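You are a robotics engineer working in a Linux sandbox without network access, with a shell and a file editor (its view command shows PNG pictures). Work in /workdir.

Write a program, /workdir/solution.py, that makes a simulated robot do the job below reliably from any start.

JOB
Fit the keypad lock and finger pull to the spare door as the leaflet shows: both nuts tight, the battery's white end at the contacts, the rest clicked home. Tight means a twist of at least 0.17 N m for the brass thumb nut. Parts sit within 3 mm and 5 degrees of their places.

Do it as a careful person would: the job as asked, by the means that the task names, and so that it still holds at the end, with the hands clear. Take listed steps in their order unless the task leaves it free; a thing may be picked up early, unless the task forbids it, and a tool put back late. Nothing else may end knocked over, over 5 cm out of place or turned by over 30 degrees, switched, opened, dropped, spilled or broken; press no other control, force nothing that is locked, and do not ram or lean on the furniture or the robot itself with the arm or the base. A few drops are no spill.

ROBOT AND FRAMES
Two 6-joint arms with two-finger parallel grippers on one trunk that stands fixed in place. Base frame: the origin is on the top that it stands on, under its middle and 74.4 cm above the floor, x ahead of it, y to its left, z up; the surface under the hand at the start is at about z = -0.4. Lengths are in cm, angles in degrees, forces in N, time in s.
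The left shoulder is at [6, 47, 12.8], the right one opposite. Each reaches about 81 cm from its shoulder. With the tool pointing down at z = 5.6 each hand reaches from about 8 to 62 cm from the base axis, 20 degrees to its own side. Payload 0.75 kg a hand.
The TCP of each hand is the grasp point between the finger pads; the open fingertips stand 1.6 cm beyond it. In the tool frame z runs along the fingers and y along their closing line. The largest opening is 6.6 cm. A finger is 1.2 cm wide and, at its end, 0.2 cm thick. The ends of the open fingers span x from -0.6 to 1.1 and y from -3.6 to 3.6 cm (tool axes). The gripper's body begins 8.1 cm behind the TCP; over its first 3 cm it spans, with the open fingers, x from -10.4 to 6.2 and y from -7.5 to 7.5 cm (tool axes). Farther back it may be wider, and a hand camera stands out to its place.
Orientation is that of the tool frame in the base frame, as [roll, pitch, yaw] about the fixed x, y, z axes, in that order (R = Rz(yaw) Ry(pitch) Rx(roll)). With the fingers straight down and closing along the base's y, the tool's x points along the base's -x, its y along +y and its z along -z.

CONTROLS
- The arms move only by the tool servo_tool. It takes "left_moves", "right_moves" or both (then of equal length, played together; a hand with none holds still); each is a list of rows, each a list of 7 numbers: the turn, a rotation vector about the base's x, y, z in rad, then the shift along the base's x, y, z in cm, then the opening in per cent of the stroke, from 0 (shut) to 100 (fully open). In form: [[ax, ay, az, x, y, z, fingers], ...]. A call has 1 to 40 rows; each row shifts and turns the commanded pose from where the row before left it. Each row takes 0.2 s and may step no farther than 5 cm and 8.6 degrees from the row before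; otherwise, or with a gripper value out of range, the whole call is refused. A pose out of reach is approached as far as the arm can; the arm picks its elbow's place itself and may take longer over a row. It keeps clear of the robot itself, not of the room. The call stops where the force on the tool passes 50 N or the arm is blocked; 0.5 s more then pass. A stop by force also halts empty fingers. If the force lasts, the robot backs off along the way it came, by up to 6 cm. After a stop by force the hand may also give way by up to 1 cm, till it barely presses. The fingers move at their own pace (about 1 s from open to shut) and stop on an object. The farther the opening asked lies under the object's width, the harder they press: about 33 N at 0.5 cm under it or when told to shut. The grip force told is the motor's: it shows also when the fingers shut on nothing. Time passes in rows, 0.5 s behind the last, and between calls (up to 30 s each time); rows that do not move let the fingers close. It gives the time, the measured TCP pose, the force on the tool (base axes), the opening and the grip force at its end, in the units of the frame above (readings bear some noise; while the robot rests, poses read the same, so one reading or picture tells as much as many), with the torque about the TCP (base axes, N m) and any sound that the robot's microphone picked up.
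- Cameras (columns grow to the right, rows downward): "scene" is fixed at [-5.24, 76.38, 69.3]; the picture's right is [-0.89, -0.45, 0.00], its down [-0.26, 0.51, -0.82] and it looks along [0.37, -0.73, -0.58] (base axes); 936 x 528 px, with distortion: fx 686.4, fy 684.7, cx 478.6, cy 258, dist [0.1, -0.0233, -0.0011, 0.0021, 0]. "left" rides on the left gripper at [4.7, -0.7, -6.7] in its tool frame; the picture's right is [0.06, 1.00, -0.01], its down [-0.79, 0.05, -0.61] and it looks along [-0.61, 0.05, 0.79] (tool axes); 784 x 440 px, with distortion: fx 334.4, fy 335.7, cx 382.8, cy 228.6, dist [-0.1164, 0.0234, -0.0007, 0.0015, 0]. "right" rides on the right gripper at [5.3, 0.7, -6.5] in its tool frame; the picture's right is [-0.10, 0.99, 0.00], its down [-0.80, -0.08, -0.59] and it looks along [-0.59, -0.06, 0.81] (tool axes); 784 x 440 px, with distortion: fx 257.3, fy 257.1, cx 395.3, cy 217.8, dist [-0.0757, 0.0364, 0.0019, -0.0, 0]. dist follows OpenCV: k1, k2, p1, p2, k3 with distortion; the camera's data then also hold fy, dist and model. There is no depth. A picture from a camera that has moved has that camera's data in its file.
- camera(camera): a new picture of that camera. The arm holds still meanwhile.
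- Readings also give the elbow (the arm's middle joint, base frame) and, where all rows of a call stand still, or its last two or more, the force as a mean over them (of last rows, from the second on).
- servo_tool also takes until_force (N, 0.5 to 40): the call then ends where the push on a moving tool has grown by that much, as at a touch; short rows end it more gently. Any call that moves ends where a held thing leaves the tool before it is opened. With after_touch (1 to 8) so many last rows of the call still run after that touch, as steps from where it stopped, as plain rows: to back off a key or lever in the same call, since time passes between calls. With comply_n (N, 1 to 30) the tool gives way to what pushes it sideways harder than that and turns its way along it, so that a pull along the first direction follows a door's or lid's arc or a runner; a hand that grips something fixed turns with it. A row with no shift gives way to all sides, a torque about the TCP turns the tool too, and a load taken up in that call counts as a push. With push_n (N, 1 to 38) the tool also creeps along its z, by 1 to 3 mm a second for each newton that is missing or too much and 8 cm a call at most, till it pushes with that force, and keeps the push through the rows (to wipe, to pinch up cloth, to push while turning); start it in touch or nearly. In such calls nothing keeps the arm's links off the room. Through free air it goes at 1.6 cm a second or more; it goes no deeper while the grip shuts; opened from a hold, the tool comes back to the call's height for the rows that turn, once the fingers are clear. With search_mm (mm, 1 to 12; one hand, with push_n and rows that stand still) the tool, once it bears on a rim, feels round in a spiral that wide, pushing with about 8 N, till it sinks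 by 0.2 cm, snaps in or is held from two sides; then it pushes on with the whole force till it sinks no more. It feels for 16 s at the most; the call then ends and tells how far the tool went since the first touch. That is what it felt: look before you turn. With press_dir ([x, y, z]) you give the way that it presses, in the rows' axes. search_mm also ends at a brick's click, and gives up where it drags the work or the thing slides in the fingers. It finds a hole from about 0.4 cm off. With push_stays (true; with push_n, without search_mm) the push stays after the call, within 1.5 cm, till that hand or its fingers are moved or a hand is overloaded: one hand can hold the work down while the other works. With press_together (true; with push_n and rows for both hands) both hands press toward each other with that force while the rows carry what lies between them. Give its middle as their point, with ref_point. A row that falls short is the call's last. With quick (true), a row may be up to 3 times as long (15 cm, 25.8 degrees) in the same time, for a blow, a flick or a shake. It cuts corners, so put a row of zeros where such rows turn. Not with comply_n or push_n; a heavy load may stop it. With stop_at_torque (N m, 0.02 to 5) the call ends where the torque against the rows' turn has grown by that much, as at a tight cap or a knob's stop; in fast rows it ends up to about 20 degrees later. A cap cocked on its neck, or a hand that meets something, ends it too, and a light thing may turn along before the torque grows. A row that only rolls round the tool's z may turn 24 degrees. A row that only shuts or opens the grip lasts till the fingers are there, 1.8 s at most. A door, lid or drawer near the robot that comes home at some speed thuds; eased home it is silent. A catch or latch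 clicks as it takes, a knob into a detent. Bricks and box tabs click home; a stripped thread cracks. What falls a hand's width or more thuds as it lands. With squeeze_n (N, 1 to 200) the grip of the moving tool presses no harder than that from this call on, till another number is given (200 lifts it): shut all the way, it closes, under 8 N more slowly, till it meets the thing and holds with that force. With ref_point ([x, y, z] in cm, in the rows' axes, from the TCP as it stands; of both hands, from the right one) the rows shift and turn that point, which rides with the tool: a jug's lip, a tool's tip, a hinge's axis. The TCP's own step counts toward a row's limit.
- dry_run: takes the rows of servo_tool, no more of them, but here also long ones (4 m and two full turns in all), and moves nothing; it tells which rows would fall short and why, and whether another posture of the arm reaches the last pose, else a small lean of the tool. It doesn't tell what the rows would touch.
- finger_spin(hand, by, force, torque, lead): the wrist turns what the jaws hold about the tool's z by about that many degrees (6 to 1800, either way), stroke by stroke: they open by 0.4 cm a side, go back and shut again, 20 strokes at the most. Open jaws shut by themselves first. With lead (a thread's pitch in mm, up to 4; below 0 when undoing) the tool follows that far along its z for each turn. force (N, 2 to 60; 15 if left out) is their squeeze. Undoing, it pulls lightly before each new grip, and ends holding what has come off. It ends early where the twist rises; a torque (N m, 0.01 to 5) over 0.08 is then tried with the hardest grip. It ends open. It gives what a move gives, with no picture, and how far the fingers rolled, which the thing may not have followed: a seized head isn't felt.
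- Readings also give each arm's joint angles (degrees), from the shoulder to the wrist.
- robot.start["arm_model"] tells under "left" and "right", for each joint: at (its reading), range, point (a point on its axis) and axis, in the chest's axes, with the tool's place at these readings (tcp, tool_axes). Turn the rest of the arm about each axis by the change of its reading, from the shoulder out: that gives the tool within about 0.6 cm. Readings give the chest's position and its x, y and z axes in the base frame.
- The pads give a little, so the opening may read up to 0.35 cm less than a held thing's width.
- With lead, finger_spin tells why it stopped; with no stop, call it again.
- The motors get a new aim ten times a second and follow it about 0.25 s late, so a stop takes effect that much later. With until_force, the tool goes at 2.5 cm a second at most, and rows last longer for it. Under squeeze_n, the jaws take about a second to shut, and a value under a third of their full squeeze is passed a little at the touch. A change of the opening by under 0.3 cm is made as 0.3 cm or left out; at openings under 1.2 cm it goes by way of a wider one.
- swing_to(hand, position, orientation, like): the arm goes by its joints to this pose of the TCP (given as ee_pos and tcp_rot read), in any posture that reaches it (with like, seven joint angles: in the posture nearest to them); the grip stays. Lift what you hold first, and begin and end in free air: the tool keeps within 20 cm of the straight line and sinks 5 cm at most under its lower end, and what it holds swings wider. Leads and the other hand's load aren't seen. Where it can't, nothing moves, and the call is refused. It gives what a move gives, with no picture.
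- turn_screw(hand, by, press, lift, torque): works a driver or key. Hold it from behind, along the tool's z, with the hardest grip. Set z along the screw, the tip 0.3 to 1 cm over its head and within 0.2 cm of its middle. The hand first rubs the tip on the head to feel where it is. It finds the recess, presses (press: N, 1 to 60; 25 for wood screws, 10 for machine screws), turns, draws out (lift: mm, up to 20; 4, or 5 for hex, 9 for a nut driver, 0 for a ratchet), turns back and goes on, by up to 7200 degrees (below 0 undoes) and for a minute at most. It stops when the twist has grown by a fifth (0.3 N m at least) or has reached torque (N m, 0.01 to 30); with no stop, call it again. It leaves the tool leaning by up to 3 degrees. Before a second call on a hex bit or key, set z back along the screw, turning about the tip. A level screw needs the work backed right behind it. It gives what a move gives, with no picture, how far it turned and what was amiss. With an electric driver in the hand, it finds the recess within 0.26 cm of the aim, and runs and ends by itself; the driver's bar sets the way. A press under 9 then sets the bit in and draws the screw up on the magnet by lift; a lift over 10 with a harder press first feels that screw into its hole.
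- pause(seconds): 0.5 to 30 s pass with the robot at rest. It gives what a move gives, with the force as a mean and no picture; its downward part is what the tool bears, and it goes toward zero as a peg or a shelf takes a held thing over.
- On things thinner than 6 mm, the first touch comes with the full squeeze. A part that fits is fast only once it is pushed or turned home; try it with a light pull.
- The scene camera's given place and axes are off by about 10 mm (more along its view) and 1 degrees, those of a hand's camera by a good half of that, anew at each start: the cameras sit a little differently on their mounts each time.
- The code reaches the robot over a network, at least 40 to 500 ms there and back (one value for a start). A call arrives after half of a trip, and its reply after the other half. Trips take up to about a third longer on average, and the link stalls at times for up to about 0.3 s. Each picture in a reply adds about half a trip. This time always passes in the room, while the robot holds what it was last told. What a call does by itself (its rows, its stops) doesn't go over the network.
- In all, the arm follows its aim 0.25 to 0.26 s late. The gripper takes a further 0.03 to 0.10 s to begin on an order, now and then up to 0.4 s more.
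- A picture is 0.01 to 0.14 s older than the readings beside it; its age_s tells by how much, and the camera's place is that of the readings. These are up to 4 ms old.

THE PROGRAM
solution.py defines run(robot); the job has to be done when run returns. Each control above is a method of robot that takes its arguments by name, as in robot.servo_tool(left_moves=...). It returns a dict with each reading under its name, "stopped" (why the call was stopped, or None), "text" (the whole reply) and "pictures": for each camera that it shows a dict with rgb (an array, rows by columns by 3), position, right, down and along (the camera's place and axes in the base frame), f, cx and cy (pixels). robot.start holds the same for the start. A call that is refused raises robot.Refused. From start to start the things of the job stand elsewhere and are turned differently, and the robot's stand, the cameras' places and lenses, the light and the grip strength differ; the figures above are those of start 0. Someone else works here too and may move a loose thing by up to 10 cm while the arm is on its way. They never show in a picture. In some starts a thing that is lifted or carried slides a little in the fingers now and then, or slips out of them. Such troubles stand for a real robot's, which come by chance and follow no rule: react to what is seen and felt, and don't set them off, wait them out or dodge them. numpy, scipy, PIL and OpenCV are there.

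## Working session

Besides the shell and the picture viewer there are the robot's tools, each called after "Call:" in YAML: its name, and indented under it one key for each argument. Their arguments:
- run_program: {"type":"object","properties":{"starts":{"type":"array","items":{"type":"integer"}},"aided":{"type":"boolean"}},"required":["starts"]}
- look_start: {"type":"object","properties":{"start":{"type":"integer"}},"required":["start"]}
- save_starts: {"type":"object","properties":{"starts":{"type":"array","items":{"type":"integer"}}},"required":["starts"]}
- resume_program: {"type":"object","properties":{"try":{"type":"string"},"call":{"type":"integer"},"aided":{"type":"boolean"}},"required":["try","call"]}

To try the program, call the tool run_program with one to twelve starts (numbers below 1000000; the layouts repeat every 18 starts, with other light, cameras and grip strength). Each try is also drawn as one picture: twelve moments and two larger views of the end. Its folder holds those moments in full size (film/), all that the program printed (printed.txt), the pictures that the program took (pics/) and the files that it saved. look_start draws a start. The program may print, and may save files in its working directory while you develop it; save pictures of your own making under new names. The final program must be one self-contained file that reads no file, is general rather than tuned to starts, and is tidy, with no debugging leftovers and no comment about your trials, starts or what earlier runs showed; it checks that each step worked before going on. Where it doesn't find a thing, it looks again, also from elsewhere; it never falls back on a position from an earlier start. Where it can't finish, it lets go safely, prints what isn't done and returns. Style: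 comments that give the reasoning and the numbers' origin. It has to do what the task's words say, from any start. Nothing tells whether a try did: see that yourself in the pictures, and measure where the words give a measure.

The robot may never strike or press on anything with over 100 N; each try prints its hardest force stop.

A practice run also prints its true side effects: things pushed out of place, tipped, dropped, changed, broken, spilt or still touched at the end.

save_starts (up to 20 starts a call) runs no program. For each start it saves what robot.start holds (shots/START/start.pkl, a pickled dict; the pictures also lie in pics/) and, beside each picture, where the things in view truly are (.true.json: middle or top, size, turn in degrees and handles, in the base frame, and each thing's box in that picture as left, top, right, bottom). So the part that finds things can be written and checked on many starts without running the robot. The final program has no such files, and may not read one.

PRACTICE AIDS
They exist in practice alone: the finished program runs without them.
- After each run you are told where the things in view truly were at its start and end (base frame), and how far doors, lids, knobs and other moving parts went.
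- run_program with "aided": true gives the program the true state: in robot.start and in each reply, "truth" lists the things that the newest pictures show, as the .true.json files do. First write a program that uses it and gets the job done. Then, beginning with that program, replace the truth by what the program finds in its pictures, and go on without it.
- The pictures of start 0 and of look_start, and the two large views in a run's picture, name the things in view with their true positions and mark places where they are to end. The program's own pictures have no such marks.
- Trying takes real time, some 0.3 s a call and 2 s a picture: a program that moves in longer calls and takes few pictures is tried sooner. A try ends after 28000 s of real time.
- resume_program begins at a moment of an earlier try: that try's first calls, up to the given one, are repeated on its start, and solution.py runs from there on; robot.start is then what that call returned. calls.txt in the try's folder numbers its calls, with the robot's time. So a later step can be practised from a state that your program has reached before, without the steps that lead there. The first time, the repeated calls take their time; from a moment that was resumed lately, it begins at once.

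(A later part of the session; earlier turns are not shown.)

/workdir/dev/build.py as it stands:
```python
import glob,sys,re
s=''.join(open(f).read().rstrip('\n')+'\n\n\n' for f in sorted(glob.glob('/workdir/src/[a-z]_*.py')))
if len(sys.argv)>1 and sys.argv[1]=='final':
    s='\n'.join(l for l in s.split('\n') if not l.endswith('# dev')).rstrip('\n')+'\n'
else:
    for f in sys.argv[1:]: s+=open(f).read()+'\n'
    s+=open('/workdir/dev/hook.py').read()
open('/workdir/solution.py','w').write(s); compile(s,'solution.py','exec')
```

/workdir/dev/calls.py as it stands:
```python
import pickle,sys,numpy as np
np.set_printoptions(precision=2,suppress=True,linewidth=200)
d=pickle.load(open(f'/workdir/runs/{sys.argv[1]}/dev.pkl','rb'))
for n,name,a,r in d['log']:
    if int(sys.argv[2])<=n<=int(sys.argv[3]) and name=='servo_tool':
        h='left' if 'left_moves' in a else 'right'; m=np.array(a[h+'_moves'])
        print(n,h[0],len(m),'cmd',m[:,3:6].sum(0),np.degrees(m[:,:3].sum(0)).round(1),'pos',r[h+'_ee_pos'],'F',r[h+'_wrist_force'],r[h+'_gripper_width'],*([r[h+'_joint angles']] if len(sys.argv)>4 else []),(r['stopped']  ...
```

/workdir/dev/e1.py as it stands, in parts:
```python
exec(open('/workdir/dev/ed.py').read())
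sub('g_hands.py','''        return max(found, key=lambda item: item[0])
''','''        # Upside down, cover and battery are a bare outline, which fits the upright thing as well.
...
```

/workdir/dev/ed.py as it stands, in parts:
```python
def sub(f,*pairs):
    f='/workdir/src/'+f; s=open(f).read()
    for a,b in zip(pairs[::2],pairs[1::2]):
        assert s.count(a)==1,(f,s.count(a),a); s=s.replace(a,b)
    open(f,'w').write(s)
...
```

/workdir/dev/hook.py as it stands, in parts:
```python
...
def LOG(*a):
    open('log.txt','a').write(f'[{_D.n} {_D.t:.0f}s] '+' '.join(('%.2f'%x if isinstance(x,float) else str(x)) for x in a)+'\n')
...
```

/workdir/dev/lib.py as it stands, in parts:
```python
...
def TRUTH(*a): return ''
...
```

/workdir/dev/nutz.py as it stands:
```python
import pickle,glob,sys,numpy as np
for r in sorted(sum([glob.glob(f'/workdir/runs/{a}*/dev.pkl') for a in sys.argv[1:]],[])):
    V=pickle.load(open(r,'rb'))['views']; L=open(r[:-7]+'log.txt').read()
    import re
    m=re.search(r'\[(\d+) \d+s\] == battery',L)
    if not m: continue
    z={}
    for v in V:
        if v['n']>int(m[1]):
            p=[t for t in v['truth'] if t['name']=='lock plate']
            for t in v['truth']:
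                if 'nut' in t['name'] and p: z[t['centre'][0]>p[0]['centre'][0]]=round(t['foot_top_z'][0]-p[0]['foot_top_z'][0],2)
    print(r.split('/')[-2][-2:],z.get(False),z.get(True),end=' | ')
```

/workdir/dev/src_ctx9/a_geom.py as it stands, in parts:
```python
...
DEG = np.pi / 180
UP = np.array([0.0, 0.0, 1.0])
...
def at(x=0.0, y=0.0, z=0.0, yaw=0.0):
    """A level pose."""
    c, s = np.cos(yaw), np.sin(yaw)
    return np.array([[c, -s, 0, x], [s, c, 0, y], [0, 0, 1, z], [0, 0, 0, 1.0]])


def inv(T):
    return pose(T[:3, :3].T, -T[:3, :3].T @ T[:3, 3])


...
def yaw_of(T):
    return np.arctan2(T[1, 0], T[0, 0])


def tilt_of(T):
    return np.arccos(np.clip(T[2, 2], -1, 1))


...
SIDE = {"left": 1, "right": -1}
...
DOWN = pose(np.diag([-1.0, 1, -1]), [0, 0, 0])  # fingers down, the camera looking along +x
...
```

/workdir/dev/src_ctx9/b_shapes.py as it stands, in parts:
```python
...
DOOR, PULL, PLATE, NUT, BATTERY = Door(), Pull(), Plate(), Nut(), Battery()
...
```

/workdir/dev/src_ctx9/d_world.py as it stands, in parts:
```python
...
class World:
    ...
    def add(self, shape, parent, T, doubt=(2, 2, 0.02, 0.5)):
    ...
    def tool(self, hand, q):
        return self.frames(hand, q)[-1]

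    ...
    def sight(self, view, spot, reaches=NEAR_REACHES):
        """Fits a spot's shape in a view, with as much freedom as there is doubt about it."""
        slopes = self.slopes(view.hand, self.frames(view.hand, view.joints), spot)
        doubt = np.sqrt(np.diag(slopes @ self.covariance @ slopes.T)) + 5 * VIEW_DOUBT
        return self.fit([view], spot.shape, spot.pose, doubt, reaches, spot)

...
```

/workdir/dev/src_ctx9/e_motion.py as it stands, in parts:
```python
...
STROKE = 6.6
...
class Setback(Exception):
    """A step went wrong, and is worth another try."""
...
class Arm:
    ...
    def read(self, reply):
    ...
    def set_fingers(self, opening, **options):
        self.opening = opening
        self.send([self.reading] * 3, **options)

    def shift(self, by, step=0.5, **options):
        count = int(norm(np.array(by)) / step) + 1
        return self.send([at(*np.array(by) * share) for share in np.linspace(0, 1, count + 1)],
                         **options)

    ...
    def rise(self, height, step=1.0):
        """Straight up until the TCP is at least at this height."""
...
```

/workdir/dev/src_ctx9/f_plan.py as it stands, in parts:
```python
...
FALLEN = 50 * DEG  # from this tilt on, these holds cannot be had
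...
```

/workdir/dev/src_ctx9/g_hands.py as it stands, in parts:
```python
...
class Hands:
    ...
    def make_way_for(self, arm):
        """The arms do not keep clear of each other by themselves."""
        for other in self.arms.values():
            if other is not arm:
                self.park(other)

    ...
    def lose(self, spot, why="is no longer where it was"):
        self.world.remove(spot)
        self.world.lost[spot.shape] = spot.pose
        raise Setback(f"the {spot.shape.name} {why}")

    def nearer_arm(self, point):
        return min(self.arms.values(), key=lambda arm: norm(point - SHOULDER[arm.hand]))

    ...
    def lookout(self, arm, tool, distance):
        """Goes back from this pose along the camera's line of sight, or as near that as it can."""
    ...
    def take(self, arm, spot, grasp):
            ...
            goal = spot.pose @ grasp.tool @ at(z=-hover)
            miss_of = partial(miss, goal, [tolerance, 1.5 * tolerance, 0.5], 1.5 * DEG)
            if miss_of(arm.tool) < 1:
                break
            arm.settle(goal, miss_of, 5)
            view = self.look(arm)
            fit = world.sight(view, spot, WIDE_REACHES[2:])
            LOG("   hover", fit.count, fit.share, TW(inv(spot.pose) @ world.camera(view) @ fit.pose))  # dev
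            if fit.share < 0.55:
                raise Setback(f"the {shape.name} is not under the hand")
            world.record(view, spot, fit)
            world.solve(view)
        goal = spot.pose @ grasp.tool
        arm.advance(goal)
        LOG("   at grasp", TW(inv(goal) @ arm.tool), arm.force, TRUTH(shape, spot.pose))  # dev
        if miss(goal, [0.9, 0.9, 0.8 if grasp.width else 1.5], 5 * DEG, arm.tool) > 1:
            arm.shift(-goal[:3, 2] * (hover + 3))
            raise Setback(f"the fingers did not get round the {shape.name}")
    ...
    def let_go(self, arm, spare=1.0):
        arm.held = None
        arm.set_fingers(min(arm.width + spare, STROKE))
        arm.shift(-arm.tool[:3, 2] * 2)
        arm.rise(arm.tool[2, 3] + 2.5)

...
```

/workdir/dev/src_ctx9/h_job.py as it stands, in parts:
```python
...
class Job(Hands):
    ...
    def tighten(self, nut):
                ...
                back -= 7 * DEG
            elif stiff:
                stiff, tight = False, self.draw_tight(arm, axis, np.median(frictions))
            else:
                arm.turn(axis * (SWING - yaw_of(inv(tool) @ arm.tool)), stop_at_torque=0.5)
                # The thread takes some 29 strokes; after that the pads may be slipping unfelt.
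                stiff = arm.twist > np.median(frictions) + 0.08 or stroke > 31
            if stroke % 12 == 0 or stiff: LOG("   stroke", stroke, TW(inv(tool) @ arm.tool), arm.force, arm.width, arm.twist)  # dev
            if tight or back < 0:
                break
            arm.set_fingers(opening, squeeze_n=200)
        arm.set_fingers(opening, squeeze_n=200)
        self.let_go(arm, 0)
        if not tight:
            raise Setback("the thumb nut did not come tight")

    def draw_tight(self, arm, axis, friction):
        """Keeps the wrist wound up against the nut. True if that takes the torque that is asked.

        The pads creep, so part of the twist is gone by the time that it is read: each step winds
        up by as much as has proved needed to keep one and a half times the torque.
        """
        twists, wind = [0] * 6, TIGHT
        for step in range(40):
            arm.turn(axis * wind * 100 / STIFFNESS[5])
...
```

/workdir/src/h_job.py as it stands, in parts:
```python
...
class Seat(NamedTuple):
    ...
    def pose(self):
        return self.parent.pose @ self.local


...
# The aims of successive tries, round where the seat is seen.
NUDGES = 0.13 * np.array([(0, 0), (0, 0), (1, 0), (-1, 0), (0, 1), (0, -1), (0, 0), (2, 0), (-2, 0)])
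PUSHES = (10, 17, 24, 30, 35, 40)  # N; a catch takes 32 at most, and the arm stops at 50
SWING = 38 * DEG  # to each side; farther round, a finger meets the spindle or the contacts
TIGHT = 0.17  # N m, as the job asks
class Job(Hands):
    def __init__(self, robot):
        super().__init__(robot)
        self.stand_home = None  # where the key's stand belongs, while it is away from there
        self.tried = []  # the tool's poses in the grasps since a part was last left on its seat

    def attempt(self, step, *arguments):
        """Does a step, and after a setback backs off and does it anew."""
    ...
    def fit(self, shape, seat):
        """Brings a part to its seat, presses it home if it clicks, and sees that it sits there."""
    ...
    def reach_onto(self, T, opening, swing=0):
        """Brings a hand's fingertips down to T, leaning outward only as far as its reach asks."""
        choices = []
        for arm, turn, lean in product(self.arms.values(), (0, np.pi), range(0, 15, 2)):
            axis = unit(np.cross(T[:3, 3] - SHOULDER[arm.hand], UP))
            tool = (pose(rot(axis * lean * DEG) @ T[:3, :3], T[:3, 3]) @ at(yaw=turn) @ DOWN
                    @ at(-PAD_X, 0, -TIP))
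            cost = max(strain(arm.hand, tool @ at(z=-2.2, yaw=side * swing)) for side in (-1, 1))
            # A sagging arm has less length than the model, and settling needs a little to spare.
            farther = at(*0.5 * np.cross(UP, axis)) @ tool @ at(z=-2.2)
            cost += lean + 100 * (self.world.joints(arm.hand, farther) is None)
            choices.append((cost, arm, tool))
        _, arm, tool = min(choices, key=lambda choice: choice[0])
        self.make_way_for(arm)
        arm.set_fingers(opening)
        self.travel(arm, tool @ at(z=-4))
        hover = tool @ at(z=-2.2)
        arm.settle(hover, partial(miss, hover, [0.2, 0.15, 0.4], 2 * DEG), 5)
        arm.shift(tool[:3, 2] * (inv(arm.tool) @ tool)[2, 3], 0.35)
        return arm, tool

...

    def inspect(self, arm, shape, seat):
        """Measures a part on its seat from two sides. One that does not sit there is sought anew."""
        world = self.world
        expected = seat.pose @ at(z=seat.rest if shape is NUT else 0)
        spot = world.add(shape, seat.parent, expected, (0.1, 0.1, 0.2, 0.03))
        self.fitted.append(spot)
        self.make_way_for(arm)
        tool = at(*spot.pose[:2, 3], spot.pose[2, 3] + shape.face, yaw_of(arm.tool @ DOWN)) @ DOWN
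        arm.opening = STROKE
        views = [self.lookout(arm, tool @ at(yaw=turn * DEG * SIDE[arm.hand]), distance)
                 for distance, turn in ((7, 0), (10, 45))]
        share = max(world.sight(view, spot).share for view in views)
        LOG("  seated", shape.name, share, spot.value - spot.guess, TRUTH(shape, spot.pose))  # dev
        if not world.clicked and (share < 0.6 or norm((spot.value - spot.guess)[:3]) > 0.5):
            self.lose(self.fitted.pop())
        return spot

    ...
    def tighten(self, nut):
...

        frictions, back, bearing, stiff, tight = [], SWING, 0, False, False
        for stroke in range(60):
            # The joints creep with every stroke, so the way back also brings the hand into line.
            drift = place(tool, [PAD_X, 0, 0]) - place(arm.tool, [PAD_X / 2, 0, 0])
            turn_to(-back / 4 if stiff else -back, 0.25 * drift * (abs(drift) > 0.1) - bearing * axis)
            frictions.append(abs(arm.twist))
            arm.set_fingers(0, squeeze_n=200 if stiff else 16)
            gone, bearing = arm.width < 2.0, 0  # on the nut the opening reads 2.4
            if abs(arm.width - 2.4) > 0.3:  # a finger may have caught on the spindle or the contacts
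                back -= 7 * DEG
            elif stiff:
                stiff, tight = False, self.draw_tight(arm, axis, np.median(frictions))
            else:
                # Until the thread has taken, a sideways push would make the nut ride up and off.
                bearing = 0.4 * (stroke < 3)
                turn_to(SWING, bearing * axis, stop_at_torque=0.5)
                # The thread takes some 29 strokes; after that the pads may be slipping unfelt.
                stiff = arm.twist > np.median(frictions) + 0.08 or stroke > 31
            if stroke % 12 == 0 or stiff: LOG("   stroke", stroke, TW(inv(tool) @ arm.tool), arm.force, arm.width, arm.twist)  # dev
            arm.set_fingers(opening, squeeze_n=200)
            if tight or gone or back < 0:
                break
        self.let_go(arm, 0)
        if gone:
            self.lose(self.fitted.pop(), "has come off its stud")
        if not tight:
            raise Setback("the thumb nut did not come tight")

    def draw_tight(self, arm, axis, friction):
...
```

```bash
cd /workdir; cat > /tmp/e.py <<'EOF'
exec(open('/workdir/dev/ed.py').read())
sub('h_job.py',
'''NUDGES = 0.13 * np.array([(0, 0), (0, 0), (1, 0), (-1, 0), (0, 1), (0, -1), (0, 0), (2, 0), (-2, 0)])
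''','''NUDGES = 0.13 * np.array([(0, 0), (0, 0), (1, 0), (-1, 0), (0, 1), (0, -1),
                          (0, 0), (2, 0), (-2, 0), (0, 2), (0, -2)])
''',
'''since a part was last left on its seat
''','''since a part was last left on its seat
        self.shortfalls = 0  # how many times in a row an arm has not got over a part on the door
''',
'''        choices = []
        for arm, turn, lean in product(''','''        # A sagging arm has less length than the model, and settling needs a little to spare;
        # after each failure it is more by what two degrees of lean give.
        choices, spare = [], 0.5 + 0.7 * self.shortfalls
        for arm, turn, lean in product(''',
'''            # A sagging arm has less length than the model, and settling needs a little to spare.
            farther = at(*0.5 * np.cross(UP, axis))''','''            farther = at(*spare * np.cross(UP, axis))''',
'''        _, arm, tool = min(choices, key=lambda choice: choice[0])
        self.make_way_for(arm)
''','''        _, arm, tool = min(choices, key=lambda choice: choice[0])
        self.shortfalls += 1
        self.make_way_for(arm)
''',
'''        arm.shift(tool[:3, 2] * (inv(arm.tool) @ tool)[2, 3], 0.35)
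''','''        self.shortfalls = 0
        arm.shift(tool[:3, 2] * (inv(arm.tool) @ tool)[2, 3], 0.35)
''')
EOF
python /tmp/e.py; python dev/nutz.py 047; for s in 116 117 125 107; do grep -h "stroke 0\|stroke 12\|twist" runs/047_start$s/log.txt | sed 's/  */ /g' | cut -c1-150; done
```

```text
07 1.0 1.0 | 16 1.0 1.0 | 17 1.0 1.0 | 25 1.0 1.0 | [326 529s] stroke 0 [-0.16 -0.26 0.17] r[ 1.4 -0.3 37.7] [ 0.8 -4.2 3.5] 2.36 0.04
[374 635s] stroke 12 [-0.08 -0.21 0.1 ] r[ 0.9 0.4 37.9] [ 4.1 -9. -0.3] 2.36 0.03
[455 794s] twist [-0.09 0.11 0.16 0.18 0.22 0.17 0.14 0.12 0.09 0.04 0.09 0. 0.05 0.09] 0.08 0.60
[476 831s] twist [0.13 0.22 0.25 0.2 0.31 0.29] 0.08 0.22
[574 988s] stroke 0 [-0.02 -0.16 0.39] r[ 0.9 0.2 37.8] [ 0.9 -3.2 0.6] 2.36 0.08
[622 1096s] stroke 12 [ 0. -0.16 0.06] r[ 0.2 0.9 37.4] [ 0.6 -0.9 1.1] 2.36 0.08
[711 1274s] twist [ 0.01 0.15 0.2 0.14 0.15 0.19 0.13 0.09 0.06 0.03 0.07 -0.03 0.08 0.01] 0.08 0.60
[732 1299s] twist [0.02 0.15 0.24 0.21 0.13 0.18 0.12 0.15 0.1 0.13 0.04 0.01 0.01 0.07] 0.08 0.60
[745 1318s] twist [0.1 0.27 0.21 0.22 0.23 0.22] 0.08 0.28
[262 455s] stroke 0 [-0.09 -0.23 0.22] r[ 0.4 -0.1 38.1] [ 2.6 -4.2 -0.5] 2.38 0.10
[310 565s] stroke 12 [-0.17 -0.29 0.14] r[ 0.1 0.5 37.5] [ 4.3 -7.9 -4.6] 2.38 0.14
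[386 730s] twist [0.16 0.36 0.32 0.33 0.32] 0.06 0.09
[451 831s] stroke 0 [-0.23 -0.23 -0.21] r[ 1.5 -0.2 37.9] [ 3.8 -5. 6.2] 2.38 0.07
[499 942s] stroke 12 [0.17 0.05 0.19] r[ 0.6 0.5 37.5] [-3.8 7.4 0.3] 2.41 0.06
[572 1102s] twist [-0.13 0.28 0.28 0.28 0.27 0.27] 0.10 0.29
[307 496s] stroke 0 [-0.23 -0.42 0.38] r[ 1.3 -0.4 37.3] [ 2.9 -6.2 2.2] 2.37 0.11
[356 583s] twist [ 0.01 0.01 0.01 0.02 0.06 0.07 -0.02 0.03 0.07 0.05 0.09 0.05 0.02 0.04] 0.09 0.60
[368 610s] stroke 12 [-0.18 -0.39 0.21] r[ 0.7 -0.3 37.4] [ 4. -7.9 -5. ] 2.37 0.08
[452 792s] twist [0.23 0.17 0.25 0.31 0.28] 0.06 0.19
[548 942s] stroke 0 [-0.1 -0.11 0.39] r[ 0.4 0.1 37.4] [-0.9 -1.2 2.3] 2.39 0.09
[596 1048s] stroke 12 [-0.07 -0.14 0.14] r[-0.4 0.5 37.4] [ 1.1 -0.8 0.4] 2.42 0.14
[671 1200s] twist [-0.01 0.12 0.15 0.19 0.24 0.22 0.27 0.28] 0.07 0.40
[328 624s] stroke 0 [-0.24 -0.29 0.29] r[ 0.5 -0.2 37.6] [ 1.2 -3.5 0.2] 2.40 0.08
[349 656s] twist [-0.12 -0.01 0.03 0.02 0.03 0.03 0.02 -0.03 0. -0.02 0. 0. 0.04 0.05] 0.09 0.60
[374 698s] twist [-0.04 0.03 0.02 0. 0. 0.02 0.02 0.05 0. 0.04 0.01 0.03 0.03 0.02] 0.09 0.60
[402 769s] stroke 12 [-0.12 -0.24 0.08] r[-0.6 0.1 37.4] [ 3.1 -7.3 0. ] 2.42 0.10
[483 966s] twist [-0.1 0.14 0.35 0.4 0.39 0.42] 0.09 0.14
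[579 1146s] stroke 0 [-0.07 -0.24 0.2 ] r[ 1. -0.2 37.2] [ 2.8 -5.2 4.7] 2.38 0.12
[619 1226s] twist [0.04 0.03 0.04 0.06 0.05 0.06 0.06 0.06 0.06 0.1 0.04 0.05 0.04 0.05] 0.08 0.60
[639 1274s] stroke 12 [-0.17 -0.33 0.14] r[ 0.3 0.4 37.9] [ 2. -2.5 -3.4] 2.38 0.09
[728 1483s] twist [-0.06 0.1 0.3 0.4 0.36 0.33] 0.08 0.22
```

```bash
cd /workdir; cat > dev/nutoff.py <<'EOF'
# practice only: lifts each nut off its stud once, before the first stroke
_ro=Job.reach_onto; _did=set()
def _r(self,T,opening,swing=0):
    key=len(self.fitted)
    if swing and key in _did: self.shortfalls=max(self.shortfalls,1)
    arm,tool=_ro(self,T,opening,swing)
    if swing and key not in _did:
        _did.add(key); a=np.random.default_rng(int(abs(arm.q).sum()*1e4)).random()*6.28; d=np.array([np.cos(a),np.sin(a),0])*0.9
        LOG('NUTOFF',d); arm.set_fingers(0); arm.shift([0,0,1.8]); arm.shift(d); arm.set_fingers(opening); arm.rise(arm.tool[2,3]+3)
        arm,tool=_ro(self,T,opening,swing)
    return arm,tool
Job.reach_onto=_r
EOF
python dev/build.py dev/nutoff.py
```

```text
(no output)
```

Call:
run_program:
  starts: [117,125,114,119]
  aided: true

```text
start 117: the program ran to its end; ended at 3240 s after 1642 calls; force stops 0; side effects: none; picture: runs/048_start117/film.png
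truly, at the start (base frame, cm): lock plate middle [36.9, 7.3, 2.2], turned 155.0 degrees; blue finger pull middle [40.6, -43.1, 1.0], turned 153.0 degrees; brass thumb nut middle [58.1, 14.5, 0.7], turned -59.0 degrees; brass thumb nut middle [9.2, -26.3, 0.7], turned 114.0 degrees; green block battery middle [29.3, -29.1, 0.9], turned -30.0 degrees; keypad cover middle [27.9, 27.4, 1.5], turned -103.0 degrees; silver lock knob middle [19.2, -46.7, 1.2], turned 23.0 degrees; red master key middle [29.1, -40.3, 2.6], turned 121.0 degrees; key stand middle [29.1, -40.3, 0.9], turned -61.0 degrees
truly, at the end (base frame, cm): lock plate middle [39.1, 2.6, 6.0], turned -98.0 degrees; blue finger pull middle [37.9, -4.9, 3.3], turned 82.0 degrees; brass thumb nut middle [45.5, 1.6, 5.9], turned -42.0 degrees; brass thumb nut middle [32.4, 3.5, 5.5], turned 109.0 degrees; green block battery middle [29.3, -29.1, 0.9], turned -30.0 degrees; keypad cover middle [27.9, 27.4, 1.5], turned -103.0 degrees; silver lock knob middle [19.2, -46.7, 1.2], turned 23.0 degrees; red master key middle [29.1, -40.3, 2.6], turned 121.0 degrees; key stand middle [29.1, -40.3, 0.9], turned -61.0 degrees
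Trying again: the thumb nut has come off its stud.
Trying again: the thumb nut has slipped.
Trying again: the thumb nut has come off its stud.
Trying again: the thumb nut has slipped.
Trying again: the thumb nut has come off its stud.
Trying again: the thumb nut is no longer where it was.
Trying again: the thumb nut has slipped.
Trying again: the thumb nut has come off its stud.
Trying again: the thumb nut is no longer where it was.
Trying again: the thumb nut is no longer where it was.
Trying again: the thumb nut has slipped.
Trying again: the thumb nut has come off its stud.
Trying again: the thumb nut is no longer where it was.
Trying again: the thumb nut is no longer where it was.
Trying again: the thumb nut is no longer where it was.
Stopping: the thumb nut was not found.
Not done: far nut, battery, keypad cover, knob, key, key stand back in its place.

start 125: the program ran to its end; ended at 1991 s after 1192 calls; force stops 0; side effects: none; picture: runs/048_start125/film.png
truly, at the start (base frame, cm): lock plate middle [20.5, 22.0, 2.2], turned -84.0 degrees; blue finger pull middle [49.2, -24.0, 1.0], turned 83.0 degrees; brass thumb nut middle [28.1, -29.1, 0.7], turned 39.0 degrees; brass thumb nut middle [21.4, -27.1, 0.7], turned -126.0 degrees; green block battery middle [33.3, 18.7, 0.9], turned -1.0 degrees; keypad cover middle [15.8, 35.2, 1.5], turned -63.0 degrees; silver lock knob middle [32.8, -25.0, 1.2], turned 148.0 degrees; red master key middle [41.8, -42.1, 2.6], turned 110.0 degrees; keypad lock leaflet middle [59.5, 28.0, 13.0], turned -75.0 degrees; key stand middle [41.8, -42.1, 0.9], turned -70.0 degrees
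truly, at the end (base frame, cm): lock plate middle [31.1, 9.5, 6.0], turned -76.0 degrees; blue finger pull middle [32.9, 2.2, 3.3], turned 104.0 degrees; keypad cover middle [31.1, 9.5, 5.6], turned -76.0 degrees; silver lock knob middle [27.8, 8.7, 8.4], turned 104.0 degrees; red master key middle [27.9, 8.7, 10.6], turned 104.0 degrees; key stand middle [41.8, -42.1, 0.9], turned -70.0 degrees; keypad lock leaflet middle [59.5, 28.0, 13.0], turned -75.0 degrees
Trying again: the thumb nut has come off its stud.
Trying again: the thumb nut is not under the hand.
Trying again: the thumb nut is not under the hand.
Trying again: the thumb nut is not under the hand.
Trying again: the thumb nut is not under the hand.
Trying again: the thumb nut is not under the hand.
Trying again: the thumb nut is not under the hand.
Trying again: the thumb nut is not under the hand.
The lock and the pull are fitted.

start 114: the program ran to its end; ended at 1502 s after 802 calls; force stops 0; side effects: none; picture: runs/048_start114/film.png
truly, at the start (base frame, cm): lock plate middle [35.5, 7.6, 1.5], turned 130.0 degrees; blue finger pull middle [35.5, -50.4, 0.3], turned -7.0 degrees; brass thumb nut middle [4.6, -18.4, 0.0], turned 93.0 degrees; brass thumb nut middle [15.5, -29.5, 0.0], turned 38.0 degrees; green block battery middle [55.1, 12.1, 0.2], turned 16.0 degrees; keypad cover middle [40.5, 27.6, 0.9], turned 26.0 degrees; silver lock knob middle [20.0, -45.3, 0.6], turned -48.0 degrees; red master key middle [28.8, -40.3, 2.0], turned 90.0 degrees; key stand middle [28.8, -40.3, 0.2], turned -90.0 degrees; keypad lock leaflet middle [67.8, -2.3, 12.8], turned -100.0 degrees
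truly, at the end (base frame, cm): lock plate middle [37.1, 0.7, 5.3], turned -97.0 degrees; blue finger pull middle [35.9, -6.7, 2.6], turned -98.0 degrees; brass thumb nut middle [4.6, -18.4, 0.0], turned 93.0 degrees; brass thumb nut middle [30.4, 1.6, 4.8], turned -163.0 degrees; green block battery middle [55.1, 12.1, 0.2], turned 16.0 degrees; keypad cover middle [40.5, 27.6, 0.9], turned 26.0 degrees; silver lock knob middle [20.0, -45.3, 0.6], turned -48.0 degrees; red master key middle [28.8, -40.3, 2.0], turned 90.0 degrees; key stand middle [28.8, -40.3, 0.2], turned -90.0 degrees
Trying again: the thumb nut has come off its stud.
Trying again: the thumb nut has come off its stud.
Stopping: the thumb nut was not found.
Not done: near nut, far nut, battery, keypad cover, knob, key, key stand back in its place.

start 119: the program ran to its end; ended at 2068 s after 1254 calls; force stops 0; side effects: none; picture: runs/048_start119/film.png
truly, at the start (base frame, cm): lock plate middle [27.4, 23.8, 1.9], turned -117.0 degrees; blue finger pull middle [30.9, -26.3, 0.7], turned -53.0 degrees; brass thumb nut middle [21.8, -34.9, 0.4], turned -30.0 degrees; brass thumb nut middle [16.8, -36.7, 0.4], turned 158.0 degrees; green block battery middle [47.9, 22.1, 0.6], turned 99.0 degrees; keypad cover middle [42.6, 31.4, 1.3], turned -105.0 degrees; silver lock knob middle [10.3, -17.2, 1.0], turned -107.0 degrees; red master key middle [35.3, -39.4, 2.4], turned 109.0 degrees; key stand middle [35.3, -39.4, 0.6], turned -65.0 degrees; keypad lock leaflet middle [68.0, 24.0, 12.4], turned -91.0 degrees
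truly, at the end (base frame, cm): lock plate middle [37.1, 8.2, 5.7], turned -89.0 degrees; blue finger pull middle [37.0, 0.7, 3.0], turned 90.0 degrees; keypad cover middle [37.1, 8.2, 5.4], turned -89.0 degrees; silver lock knob middle [33.7, 8.2, 8.2], turned -90.0 degrees; red master key middle [33.7, 8.2, 10.3], turned 90.0 degrees; key stand middle [35.2, -39.4, 0.6], turned -65.0 degrees
Trying again: the finger pull is no longer where it was.
Trying again: the thumb nut has come off its stud.
Trying again: the thumb nut is not under the hand.
The lock and the pull are fitted.
```

```bash
cd /workdir; for s in 114 117; do echo "#### $s"; grep -h "NUTOFF\|stroke\|twist\|!!\|search\|found\|seated\|SLIP\|== " runs/048_start$s/log.txt | sed -n '/thumb nut/,$p' | sed 's/  */ /g; s/\b0\././g' | cut -c1-150 | head -45; done
```

```text
#### 114
[193 326s] == thumb nut
[274 442s] seated thumb nut .87 [-.08 .05 -.16 -. ] truth-est [-.19 -.29 .25] yaw -.0 tilt 0
[281 461s] NUTOFF [.09 .9 . ]
[295 487s] stroke 0 [.08 .56 .48] r[ -1.9 -.2 -38.1] [-2.28 4.68 3.38] 1.54 -.07
[299 493s] !! the thumb nut has come off its stud
[302 497s] == thumb nut
[315 517s] search thumb nut [30.59 1.89 4.01] [(69, 90), (67, 90), (67, 43), (65, 90), (48, 143), (43, 41)]
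[315 517s] found [31.49 2.17 5.27] truth-est [-.39 .43 -1.67] yaw -.0 tilt 90
[361 605s] search thumb nut [24.39 -.96 3.1 ] [(93, 0), (92, 0), (91, 0), (89, 180), (89, 6), (88, 180)]
[361 605s] found [24.37 -.85 3.14] truth-est [-.17 -.15 -.04] yaw -.0 tilt 0
[439 723s] seated thumb nut .93 [-.08 .08 -.12 -. ] truth-est [-.22 -.25 .12] yaw -.0 tilt 0
[449 748s] stroke 0 [-.14 -.33 .19] r[ 1. -.6 37.6] [ 1.4 -5.1 . ] 2.38 .04
[497 857s] stroke 12 [-.12 -.33 .07] r[ .8 -. 38.1] [ 1.9 -4.7 . ] 2.38 .09
[545 964s] stroke 24 [-.11 -.3 .06] r[ .4 .3 37.5] [ .5 -5.6 -.8] 2.38 .12
[569 1019s] stroke 30 [-1.89 -.34 .27] r[ 2.1 -2.4 13.2] [-2.7 3.4 -2. ] 1.33 .35
[572 1028s] stroke 31 [-1.97 .05 .31] r[ . -4.2 -8.1] [ 3.93 -2.78 -2.6 ] .90 -.84
[576 1033s] !! the thumb nut has come off its stud
[579 1038s] == thumb nut
[592 1057s] search thumb nut [30.62 1.85 4.1 ] [(68, 43), (66, 43), (65, 43), (50, 53), (48, 53), (45, 53)]
[605 1086s] search thumb nut [33.28 -5.45 3.26] [(44, 90), (41, 90), (41, 59), (39, 90), (38, 90), (36, 113)]
[631 1144s] search thumb nut [32.46 -4.82 4.43] [(35, 106), (33, 105), (33, 96), (33, 62), (32, 105)]
[644 1173s] search thumb nut [25.82 11. 4.53] [(51, 65), (47, 101), (43, 77), (42, 102), (42, 78), (42, 77)]
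[687 1258s] search thumb nut [ 5.59 -13.54 3.2 ] [(28, 13), (28, 10)]
[700 1285s] search thumb nut [29.55 2.46 5.33] [(72, 44), (44, 97), (43, 97), (43, 96), (43, 26), (42, 33)]
[713 1310s] search thumb nut [33.25 -5.28 3.42] [(54, 58), (47, 90), (44, 90), (40, 90), (37, 90), (37, 62)]
[730 1350s] search thumb nut [18.1 55.84 .63] [(56, 51), (45, 63), (44, 50), (41, 97), (40, 105), (38, 90)]
[773 1437s] search thumb nut [ 3.94 -18.95 3.17] [(33, 77), (0, 0)]
[785 1459s] search thumb nut [ 8.8 -22.3 4.05] [(0, 170), (0, 80), (0, 38), (0, 21), (0, 20), (0, 7)]
[798 1487s] search thumb nut [30.34 .73 5.3 ] [(48, 70), (45, 56), (44, 124), (42, 99), (33, 96), (33, 53)]
[798 1487s] !!!! stop the thumb nut was not found
#### 117
[206 369s] == thumb nut
[264 459s] seated thumb nut .88 [-.11 .04 -.17 -. ] truth-est [ .43 -.27 .39] yaw .0 tilt 0
[271 480s] NUTOFF [-.2 -.88 . ]
[286 506s] stroke 0 [-.16 -.27 .45] r[ .8 -.5 37.8] [ 5.7 -11.5 5.4] 2.36 .08
[334 616s] stroke 12 [-.25 -.35 -.06] r[ .3 .1 37.9] [ 5.8 -11.7 .1] 2.38 .06
[382 726s] stroke 24 [-.16 -.3 .04] r[ .1 .4 37.8] [ 1.8 -5. -.4] 2.38 .11
[398 763s] stroke 28 [ .08 -.08 .03] r[-.1 1.4 37.5] [ 3.2 -7.9 1.9] 2.39 .17
[406 772s] twist [-.02 .3 .35 .33 .34] .06 .16
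[410 778s] == thumb nut
[470 868s] seated thumb nut .94 [-.04 -.16 -.07 . ] truth-est [ .4 -.09 .27] yaw -.0 tilt 0
[478 892s] NUTOFF [.34 .83 . ]
[491 916s] stroke 0 [-.35 .17 -.33] r[ -1. -1.1 -38. ] [-.65 1.08 1.31] 1.33 .02
[496 923s] !! the thumb nut has come off its stud
[500 929s] == thumb nut
[514 951s] search thumb nut [45.1 1.69 4.6 ] [(69, 90), (68, 90), (67, 90), (44, 42), (44, 18), (42, 90)]
[514 951s] found [46.97 1.91 5.81] truth-est [ .03 .49 -1.51] yaw -.0 tilt 90
[543 1009s] SLIP thumb nut 2.90 2.45 [47.84 2.3 11.99]
[543 1009s] !! the thumb nut has slipped
[547 1015s] == thumb nut
[575 1055s] search thumb nut [25.96 .46 3.69] [(93, 0), (92, 0), (91, 0), (90, 0), (89, 180), (87, 180)]
[575 1055s] found [26.28 .67 3.68] truth-est [.42 .03 .12] yaw .0 tilt 0
[630 1150s] seated thumb nut .88 [-.02 -.1 -.04 . ] truth-est [ .35 -.1 .27] yaw .0 tilt 0
[641 1176s] stroke 0 [-.22 -.29 .38] r[ 1. -.9 37.4] [-3.8 3.1 .3] 2.38 .08
[648 1189s] !! the thumb nut has come off its stud
[651 1194s] == thumb nut
[665 1216s] search thumb nut [45.15 1.7 4.57] [(80, 0), (78, 0), (72, 7), (53, 161), (53, 7), (52, 0)]
[665 1216s] found [45.12 1.78 5.21] truth-est [ .38 -.18 .19] yaw .0 tilt 0
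[689 1261s] SLIP thumb nut 2.32 .00 [45.43 1.76 11.72]
[689 1261s] !! the thumb nut has slipped
[692 1266s] == thumb nut
[700 1274s] seated thumb nut .88 [-.01 -.09 -.06 . ] truth-est [ .33 -.11 .27] yaw -.0 tilt 0
[709 1296s] stroke 0 [-.15 -.25 .39] r[ 1.3 -.4 37.4] [-3.7 3.6 .4] 2.38 .11
[720 1319s] !! the thumb nut has come off its stud
[723 1324s] == thumb nut
[737 1346s] search thumb nut [45.17 1.71 4.59] [(74, 83), (70, 84), (52, 9), (52, 8), (51, 9), (50, 173)]
[752 1379s] search thumb nut [39.86 -4.54 4.91] [(90, 171), (38, 81), (37, 81)]
[752 1379s] found [45.93 2.77 5.2 ] truth-est [-.43 -1.17 .1 ] yaw .0 tilt 0
[765 1402s] !! the thumb nut is no longer where it was
[768 1408s] == thumb nut
[782 1432s] search thumb nut [46.58 2.2 4.58] [(72, 8), (63, 172), (63, 8), (58, 98), (46, 24), (45, 98)]
[795 1465s] search thumb nut [43.75 -.89 3.83] [(66, 180), (61, 56), (50, 102), (47, 90), (46, 53), (42, 90)]
[820 1521s] search thumb nut [45.53 1.3 4.64] [(59, 101), (58, 170), (54, 9), (53, 95), (53, 90), (52, 101)]
[833 1553s] search thumb nut [39.4 -5.04 6.1 ] [(94, 0), (52, 84), (49, 90), (43, 100), (41, 101), (41, 100)]
[833 1553s] found [45.77 2.43 4.61] truth-est [-.27 -.83 .69] yaw -.0 tilt 0
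[856 1599s] SLIP thumb nut 2.32 .00 [45.23 1.92 11.74]
```

```bash
cd /workdir; python dev/calls.py 048_start117 634 648 j | sed 's/  */ /g; s/\b0\././g' | cut -c1-200; echo; python dev/calls.py 048_start117 706 719 | sed 's/  */ /g; s/\b0\././g'| cut -c1-150; echo; python dev/calls.py 048_start114 561 573 | sed 's/  */ /g; s/\b0\././g'| cut -c1-170; grep -n "def sight" -A12 src/d_world.py; grep -n "def fit" -A14 src/d_world.py; grep -n "def agreement" -A10 src/d_world.py; grep -n "PAD_X\b.*=\|TIP\b.*=" src/*.py
```

```text
634 l 11 cmd [ .09 -.15 -1.6 ] [-.3 .1 -.2] pos [44.68, 1.06, 9.3] F [-.3, -1.2, .6] 4.16 [49.9, 49.4, .0, 38.3, .1, 82.4, 39.8] 
635 l 11 cmd [ .37 .48 -.08] [ .6 .1 -.2] pos [44.82, 1.77, 9.18] F [-10.1, 9.6, -.9] 4.16 [49.4, 49.0, .0, 39.2, -.2, 82.9, 39.1] 
636 l 11 cmd [ .23 -.23 .04] [-.4 -.3 . ] pos [45.05, 1.25, 9.69] F [-1.0, -1.1, 3.5] 4.16 [49.5, 49.3, .0, 37.9, .0, 82.5, 39.2] 
637 l 11 cmd [-. .14 -.23] [.4 .2 . ] pos [45.1, 1.48, 9.36] F [.9, -1.3, 2.4] 4.16 [49.4, 49.2, .0, 38.5, -.1, 82.4, 39.1] 
638 l 7 cmd [ .21 -.24 -2.3 ] [. . .] pos [45.4, 1.36, 7.08] F [1.3, -1.9, 3.1] 4.16 [49.2, 50.4, .0, 40.7, -.1, 79.2, 38.9] 
639 l 6 cmd [-.05 . . ] [-4.3 4.8 37.5] pos [45.52, 1.74, 6.69] F [-3.8, 6.6, -.9] 4.16 [49.1, 50.9, .0, 40.3, -.6, 80.0, 76.7] 
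640 l 2 cmd [. . .] [. . .] pos [45.62, 1.52, 6.75] F [-3.4, 4.1, .1] 2.39 [49.1, 51.0, .0, 40.2, -.5, 79.4, 76.8] 
641 l 11 cmd [ .04 -.05 -.39] [ 8.5 -9.7 -74.8] pos [45.48, .94, 6.73] F [-3.8, 3.1, .3] 2.38 [49.3, 50.8, .0, 40.8, .3, 77.9, 1.6] 
642 l 2 cmd [. . .] [. . .] pos [45.53, 1.37, 6.6] F [.7, -1.5, 2.5] 4.16 [49.0, 50.8, .0, 40.9, .3, 78.6, 1.1] 
643 l 11 cmd [-.13 .02 .5 ] [-8.5 9.6 74.5] pos [46.19, 2.67, 6.56] F [-.2, 4.9, .1] 4.21 [48.3, 50.9, .0, 40.7, -1.3, 80.4, 76.3] 
644 l 2 cmd [. . .] [. . .] pos [47.03, 2.95, 6.64] F [11.9, -5.9, 5.9] .0 [47.5, 50.9, .0, 40.5, -1.4, 79.5, 76.7] 
645 l 2 cmd [. . .] [. . .] pos [46.37, 2.39, 6.73] F [1.4, 1.1, 1.9] 4.19 [48.3, 50.8, .0, 40.4, -1.3, 79.7, 76.9] 
646 l 2 cmd [. . .] [. . .] pos [46.34, 2.37, 6.73] F [8.0, -5.1, 5.9] 4.23 [48.3, 50.9, .0, 40.4, -1.3, 79.7, 76.8] 
647 l 4 cmd [-.21 .17 1.98] [. . .] pos [45.3, 1.85, 8.25] F [-6.6, 8.3, -2.5] 4.21 [49.2, 50.5, .0, 38.1, -.8, 83.0, 76.8] 
648 l 4 cmd [. . 3.3] [. . .] pos [45.23, 1.92, 12.09] F [-9.0, 9.7, -3.2] 4.21 [49.2, 51.0, .0, 29.8, -.8, 90.4, 76.8] 

706 l 7 cmd [ .21 -.25 -2.33] [. . .] pos [45.19, 1.43, 7.05] F [2.6, -2.2, 1.7] 4.19 
707 l 6 cmd [ . -.03 . ] [-4.1 4.7 37.6] pos [45.42, 1.82, 6.7] F [-7.9, 10.5, -.9] 4.19 
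708 l 2 cmd [. . .] [. . .] pos [45.51, 1.46, 6.75] F [-5.5, 7.0, .8] 2.38 
709 l 11 cmd [ .04 -.05 -.39] [ 8.1 -9.4 -74.8] pos [45.43, 1.0, 6.71] F [-3.7, 3.6, .4] 2.38 
710 l 2 cmd [. . .] [. . .] pos [45.43, 1.28, 6.58] F [2.0, -2.5, 5.4] 4.12 
711 l 11 cmd [-.1 .05 .51] [-8.1 9.4 74.9] pos [45.39, 1.87, 6.76] F [-7.7, 9.9, -1.0] 4.16 
712 l 2 cmd [. . .] [. . .] pos [45.5, 1.43, 6.69] F [10.3, -11.7, 4.7] 2.41 
713 l 11 cmd [ .04 -.05 -.39] [ 8.1 -9.4 -74.8] pos [45.36, 1.09, 6.76] F [-4.1, 4.0, .0] 2.38 
714 l 2 cmd [. . .] [. . .] pos [45.48, 1.55, 6.59] F [-4.8, 5.6, -.3] 4.16 
715 l 11 cmd [-.11 -.02 .51] [-8. 9.3 74.3] pos [46.16, 2.66, 6.28] F [5.6, 1.3, 1.7] 4.19 
716 l 2 cmd [. . .] [. . .] pos [46.69, 3.38, 6.49] F [-.5, 6.9, -.7] .0 
717 l 2 cmd [. . .] [. . .] pos [46.07, 2.7, 6.64] F [1.9, 2.0, 1.0] 4.25 
718 l 2 cmd [. . .] [. . .] pos [46.07, 2.7, 6.64] F [2.0, 1.0, 1.1] 4.25 
719 l 5 cmd [-.18 .16 1.99] [. . .] pos [45.05, 2.14, 7.77] F [-.6, 2.3, -2.1] 4.19 

561 l 11 cmd [. . .] [ 2.9 1. -75.6] pos [30.45, 1.26, 6.05] F [-.3, -2.8, .7] 2.38 
562 l 2 cmd [. . .] [. . .] pos [30.45, 1.37, 6.05] F [-.9, 1.4, -1.2] 4.15 
563 l 11 cmd [.03 . . ] [-2.9 -1. 75.7] pos [30.59, 1.66, 6.09] F [-3.3, 3.5, -1.5] 4.15 
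564 l 2 cmd [. . .] [. . .] pos [30.77, 1.41, 6.13] F [1.8, -4.8, .0] 2.41 
565 l 11 cmd [. . .] [ 3. 1. -75.7] pos [31.49, .57, 6.21] F [.6, .6, .9] 2.23 stopped in row 11 (left hand): the torque grew by 
566 l 2 cmd [. . .] [. . .] pos [31.53, .37, 6.22] F [2.3, -5.8, 1.2] 4.23 
567 l 9 cmd [-.25 .23 . ] [-2.4 -.8 62.1] pos [31.53, 1.01, 6.42] F [-4.4, 8.2, .4] 4.23 
568 l 2 cmd [. . .] [. . .] pos [31.21, 1.63, 6.36] F [-10.8, 20.6, 2.4] 2.35 
569 l 11 cmd [. . .] [ 3. 1. -76.2] pos [32.45, .7, 5.88] F [-2.7, 3.4, -2.0] 1.33 stopped in row 10 (left hand): the torque grew by 
570 l 2 cmd [. . .] [. . .] pos [32.37, .62, 5.9] F [-1.2, .8, .2] 4.23 
571 l 4 cmd [-.46 .16 .06] [-.9 -.3 22.9] pos [32.29, .88, 5.86] F [3.4, -5.2, -.1] 4.23 
572 l 2 cmd [. . .] [. . .] pos [32.59, 1.04, 5.87] F [3.5, -2.6, -2.6] .9 
573 l 2 cmd [. . .] [. . .] pos [32.24, 1.08, 5.86] F [-1.4, 2.2, -1.2] 4.21 
155:    def sight(self, view, spot, reaches=NEAR_REACHES):
156-        """Fits a spot's shape in a view, with as much freedom as there is doubt about it."""
157-        slopes = self.slopes(view.hand, self.frames(view.hand, view.joints), spot)
158-        doubt = np.sqrt(np.diag(slopes @ self.covariance @ slopes.T)) + 5 * VIEW_DOUBT
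159-        return self.fit([view], spot.shape, spot.pose, doubt, reaches, spot)
160-
161-    def agreement(self, views, shape, T, doubt):
162-        """The share of a shape's edges that agree at about this pose, in the best three views."""
163-        views = [view for view in views
164-                 if view.shows(view.project(place(inv(self.camera(view)), T[:3, 3])))]
165-        fits = sorted((self.fit([view], shape, T, doubt) for view in views), key=lambda fit: -fit.merit)
166-        least = 12 + 3 * radius_of(shape)  # more than one straight side could give
167-        return np.mean([fit.share for fit in fits[:3] if fit.count > least] or [0])
134:    def fit(self, views, shape, T, doubt, reaches=NEAR_REACHES, own=None):
135-        """Fits a shape that is expected at T, leaving out the edges that other things hide."""
136-        def edges(view, eye):
137-            others = [(spot.shape, spot.pose) for spot in self.present if spot is not own]
138-            others += [(held, self.tool(view.hand, view.joints) @ grip)
139-                       for held, grip in view.holding if held is not own]
140-            rows = shape.edges(eye)
141-            for other, where in others:
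142-                shift = inv(where) @ T
143-                # What a thing stands on or in touches its edges and must not count as hiding them.
144-                margin = -0.1 if other is DOOR or shift[2, 3] > 0.25 else 0.12
145-                rows = rows[~hidden(place(shift, rows[:, :3]), place(shift, eye), other.solids, margin)]
146-            return rows
147-
148-        camera = self.camera(views[0])
161:    def agreement(self, views, shape, T, doubt):
162-        """The share of a shape's edges that agree at about this pose, in the best three views."""
163-        views = [view for view in views
164-                 if view.shows(view.project(place(inv(self.camera(view)), T[:3, 3])))]
165-        fits = sorted((self.fit([view], shape, T, doubt) for view in views), key=lambda fit: -fit.merit)
166-        least = 12 + 3 * radius_of(shape)  # more than one straight side could give
167-        return np.mean([fit.share for fit in fits[:3] if fit.count > least] or [0])
168-
169-    def turned_by_colour(self, views, T):
170-        """The battery's outline is alike whichever way up it lies; where its green shows is not."""
171-        around = place(T, np.mgrid[-4:4.1:0.4, -2:2.1:0.4, -0.5:2.4:0.7].reshape(3, -1).T)
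src/b_shapes.py:302:TIP = 1.58  # the fingertips' z in the tool frame
src/f_plan.py:88:PAD_X, TIP_X = 0.15, 0.35  # the middles of the pads and of their tips lie a little off the tool's axis
```

```bash
cd /workdir; cat > /tmp/e.py <<'EOF'
exec(open('/workdir/dev/ed.py').read())
sub('h_job.py',
'''            gone, bearing = arm.width < 2.0, 0  # on the nut the opening reads 2.4
            if abs(arm.width - 2.4) > 0.3:  # a finger may have caught on the spindle or the contacts
''','''            bearing = 0
            if abs(arm.width - 2.4) > 0.3:  # a finger has caught on the spindle or the contacts
''',
'''            if tight or gone or back < 0:
                break
        self.let_go(arm, 0)
        if gone:
            self.lose(self.fitted.pop(), "has come off its stud")
        if not tight:
            raise Setback("the thumb nut did not come tight")
''','''            if tight or back < 0:
                break
        self.let_go(arm, 0)
        if not tight:
            self.check_on_stud(arm, nut)
            raise Setback("the thumb nut did not come tight")

    def check_on_stud(self, arm, nut):
        """Looks for the nut at any height of the thread. If it has fallen off, it is sought anew."""
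        doubt = [DEG] * 3 + [0.12] * 3
        shares = [self.world.fit([view], NUT, at(z=-drop) @ nut.pose, doubt, own=nut).share
                  for view in self.views_onto(arm, nut) for drop in (0, 0.25, 0.5)]
        LOG("   on stud", np.array(shares), TRUTH(NUT, nut.pose))  # dev
        if max(shares) < 0.65:
            self.lose(self.fitted.pop(), "has come off its stud")
''',
'''    def inspect(self, arm, shape, seat):
        """Measures a part on its seat from two sides. One that does not sit there is sought anew."""
''','''    def views_onto(self, arm, spot):
        """Pictures of a part on its seat from two sides."""
        self.make_way_for(arm)
        tool = at(*spot.pose[:2, 3], spot.pose[2, 3] + spot.shape.face, yaw_of(arm.tool @ DOWN)) @ DOWN
        arm.opening = STROKE
        return [self.lookout(arm, tool @ at(yaw=turn * DEG * SIDE[arm.hand]), distance)
                for distance, turn in ((7, 0), (10, 45))]

    def inspect(self, arm, shape, seat):
        """Measures a part on its seat. One that does not sit there is sought anew."""
''',
'''        self.make_way_for(arm)
        tool = at(*spot.pose[:2, 3], spot.pose[2, 3] + shape.face, yaw_of(arm.tool @ DOWN)) @ DOWN
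        arm.opening = STROKE
        views = [self.lookout(arm, tool @ at(yaw=turn * DEG * SIDE[arm.hand]), distance)
                 for distance, turn in ((7, 0), (10, 45))]
        share = max(world.sight(view, spot).share for view in views)
''','''        share = max(world.sight(view, spot).share for view in self.views_onto(arm, spot))
''')
EOF
python /tmp/e.py; grep -n "" runs/048_start125/log.txt | sed -n '/come off/,/seated/p' | grep "search\|found\|again\|hover\|fetch\|!!\|shut" | sed 's/^[0-9]*://; s/  */ /g; s/\b0\././g' | cut -c1-140 | head -30; grep -n "class Nut" -A22 src/b_shapes.py
```

```text
[499 864s] !! the thumb nut has come off its stud
[516 890s] search thumb nut [37.75 10.89 4.68] [(77, 90), (76, 90), (74, 90), (56, 44), (50, 50), (43, 90)]
[516 890s] found [39.18 11.76 5.91] truth-est [-.38 .84 -1.41] yaw .0 tilt 90
[517 890s] fetch thumb nut left False [39.18 11.76 5.91] [.99 . 1.19] r[-. 50. .]
[521 907s] again thumb nut [(60, .87), (60, .87), (60, .87), (20, .29)]
[526 915s] hover 37 .54 [.12 .04 .11] r[-. . .]
[526 915s] !! the thumb nut is not under the hand
[531 921s] fetch thumb nut left False [39.01 11.73 5.9 ] [ .6 -.08 1.33] r[ 82.7 -5.4 152.3]
[535 931s] again thumb nut [(54, .78), (54, .78), (54, .78)]
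[540 942s] hover 37 .54 [ .38 -.03 -.01] r[. .6 . ]
[540 942s] !! the thumb nut is not under the hand
[545 948s] fetch thumb nut left False [39.15 11.7 6.03] [.99 .01 1.19] r[-.3 50. .6]
[549 958s] again thumb nut [(60, .87), (58, .84), (58, .84)]
[550 958s] fetch thumb nut left False [39.27 11.78 5.96] [.98 .14 1.19] r[-3.6 49.9 7.7]
[554 962s] again thumb nut [(60, .87), (60, .87), (60, .87), (23, .33)]
[559 971s] hover 42 .61 [ .08 -.05 .04] r[-.2 .1 . ]
[562 975s] hover 36 .52 [-.01 -.01 .02] r[-.2 . . ]
[562 975s] !! the thumb nut is not under the hand
[567 981s] fetch thumb nut left False [39.23 11.75 6.03] [.98 .14 1.19] r[-3.6 49.9 7.7]
[571 985s] again thumb nut [(66, .96), (64, .93)]
[576 996s] hover 36 .52 [.1 .03 .03] r[-.1 .1 . ]
[576 996s] !! the thumb nut is not under the hand
[581 1002s] fetch thumb nut left False [39.04 11.73 5.94] [ .6 -.07 1.33] r[ 83.3 -4.5 153.3]
[585 1012s] again thumb nut [(58, .84), (54, .78), (56, .81)]
[590 1022s] hover 27 .39 [ .36 -.06 -.03] r[ .2 -. -. ]
[590 1022s] !! the thumb nut is not under the hand
[595 1028s] fetch thumb nut left False [39.12 11.69 5.99] [ .98 -.11 1.19] r[ 2.7 49.9 -5.8]
[599 1038s] again thumb nut [(57, .83), (57, .83), (59, .86)]
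[604 1049s] hover 37 .54 [ .08 -.02 .01] r[-. . -.]
[604 1049s] !! the thumb nut is not under the hand
161:class Nut:
162-    name, face, period, cell = "thumb nut", 1.3, 0.0, 0.15
163-    solids = [(disc(2.5), 0, 1.4)]
164-    knurl = (disc(2.39, sides=37), 0.25, 1.33)
165-
166-    def edges(self, eye):
167-        hole = rim(disc(0.65), 1.4 if eye[2] > 0.7 else 0, DARK)
168-        return np.vstack([silhouette(*self.knurl, eye, BRASS), hole])
169-
170-
171-class Battery:
172-    """A green block with a white band on top at its +x end, and two terminals beyond that."""
173-    name, face, period, cell = "battery", 1.75, 2 * np.pi, 0.2
174-    BAND = 0.9
175-    body = (rect(4.45, 2.6, -0.175), 0, 1.75)
176-    solids = [body]
177-    marks = np.vstack([rim(rect(1.1, 2.5, 1.5), 1.75, LIGHT, 0.15, (1, 1, 0, 1)),
178-                       line([BAND, -1.2, 1.75], [BAND, 1.2, 1.75], [1, 0, 0], GREEN)])
179-
180-    def edges(self, eye):
181-        rows = silhouette(*self.body, eye, GREEN, 0.2)
182-        if eye[2] < self.face:
183-            return rows
```

```bash
cd /workdir; cat > /tmp/e.py <<'EOF'
exec(open('/workdir/dev/ed.py').read())
sub('g_hands.py','''            if fit.share < 0.55:
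                raise Setback(f"the {shape.name} is not under''','''            if fit.share < (0.45 if tilt_of(spot.pose) > FALLEN else 0.55):
                raise Setback(f"the {shape.name} is not under''')
EOF
python /tmp/e.py; cat >> dev/nutoff.py <<'EOF'
_ti=Job.tighten
def _t2(self,nut):
    _ti(self,nut)
    keep=self.lose; self.lose=lambda spot,why: (LOG('FALSE LOSS'),self.fitted.append(spot))
    try: self.check_on_stud(self.nearer_arm(nut.pose[:3,3]),nut)
    finally: self.lose=keep
Job.tighten=_t2
EOF
python dev/build.py dev/nutoff.py
```

```text
(no output)
```

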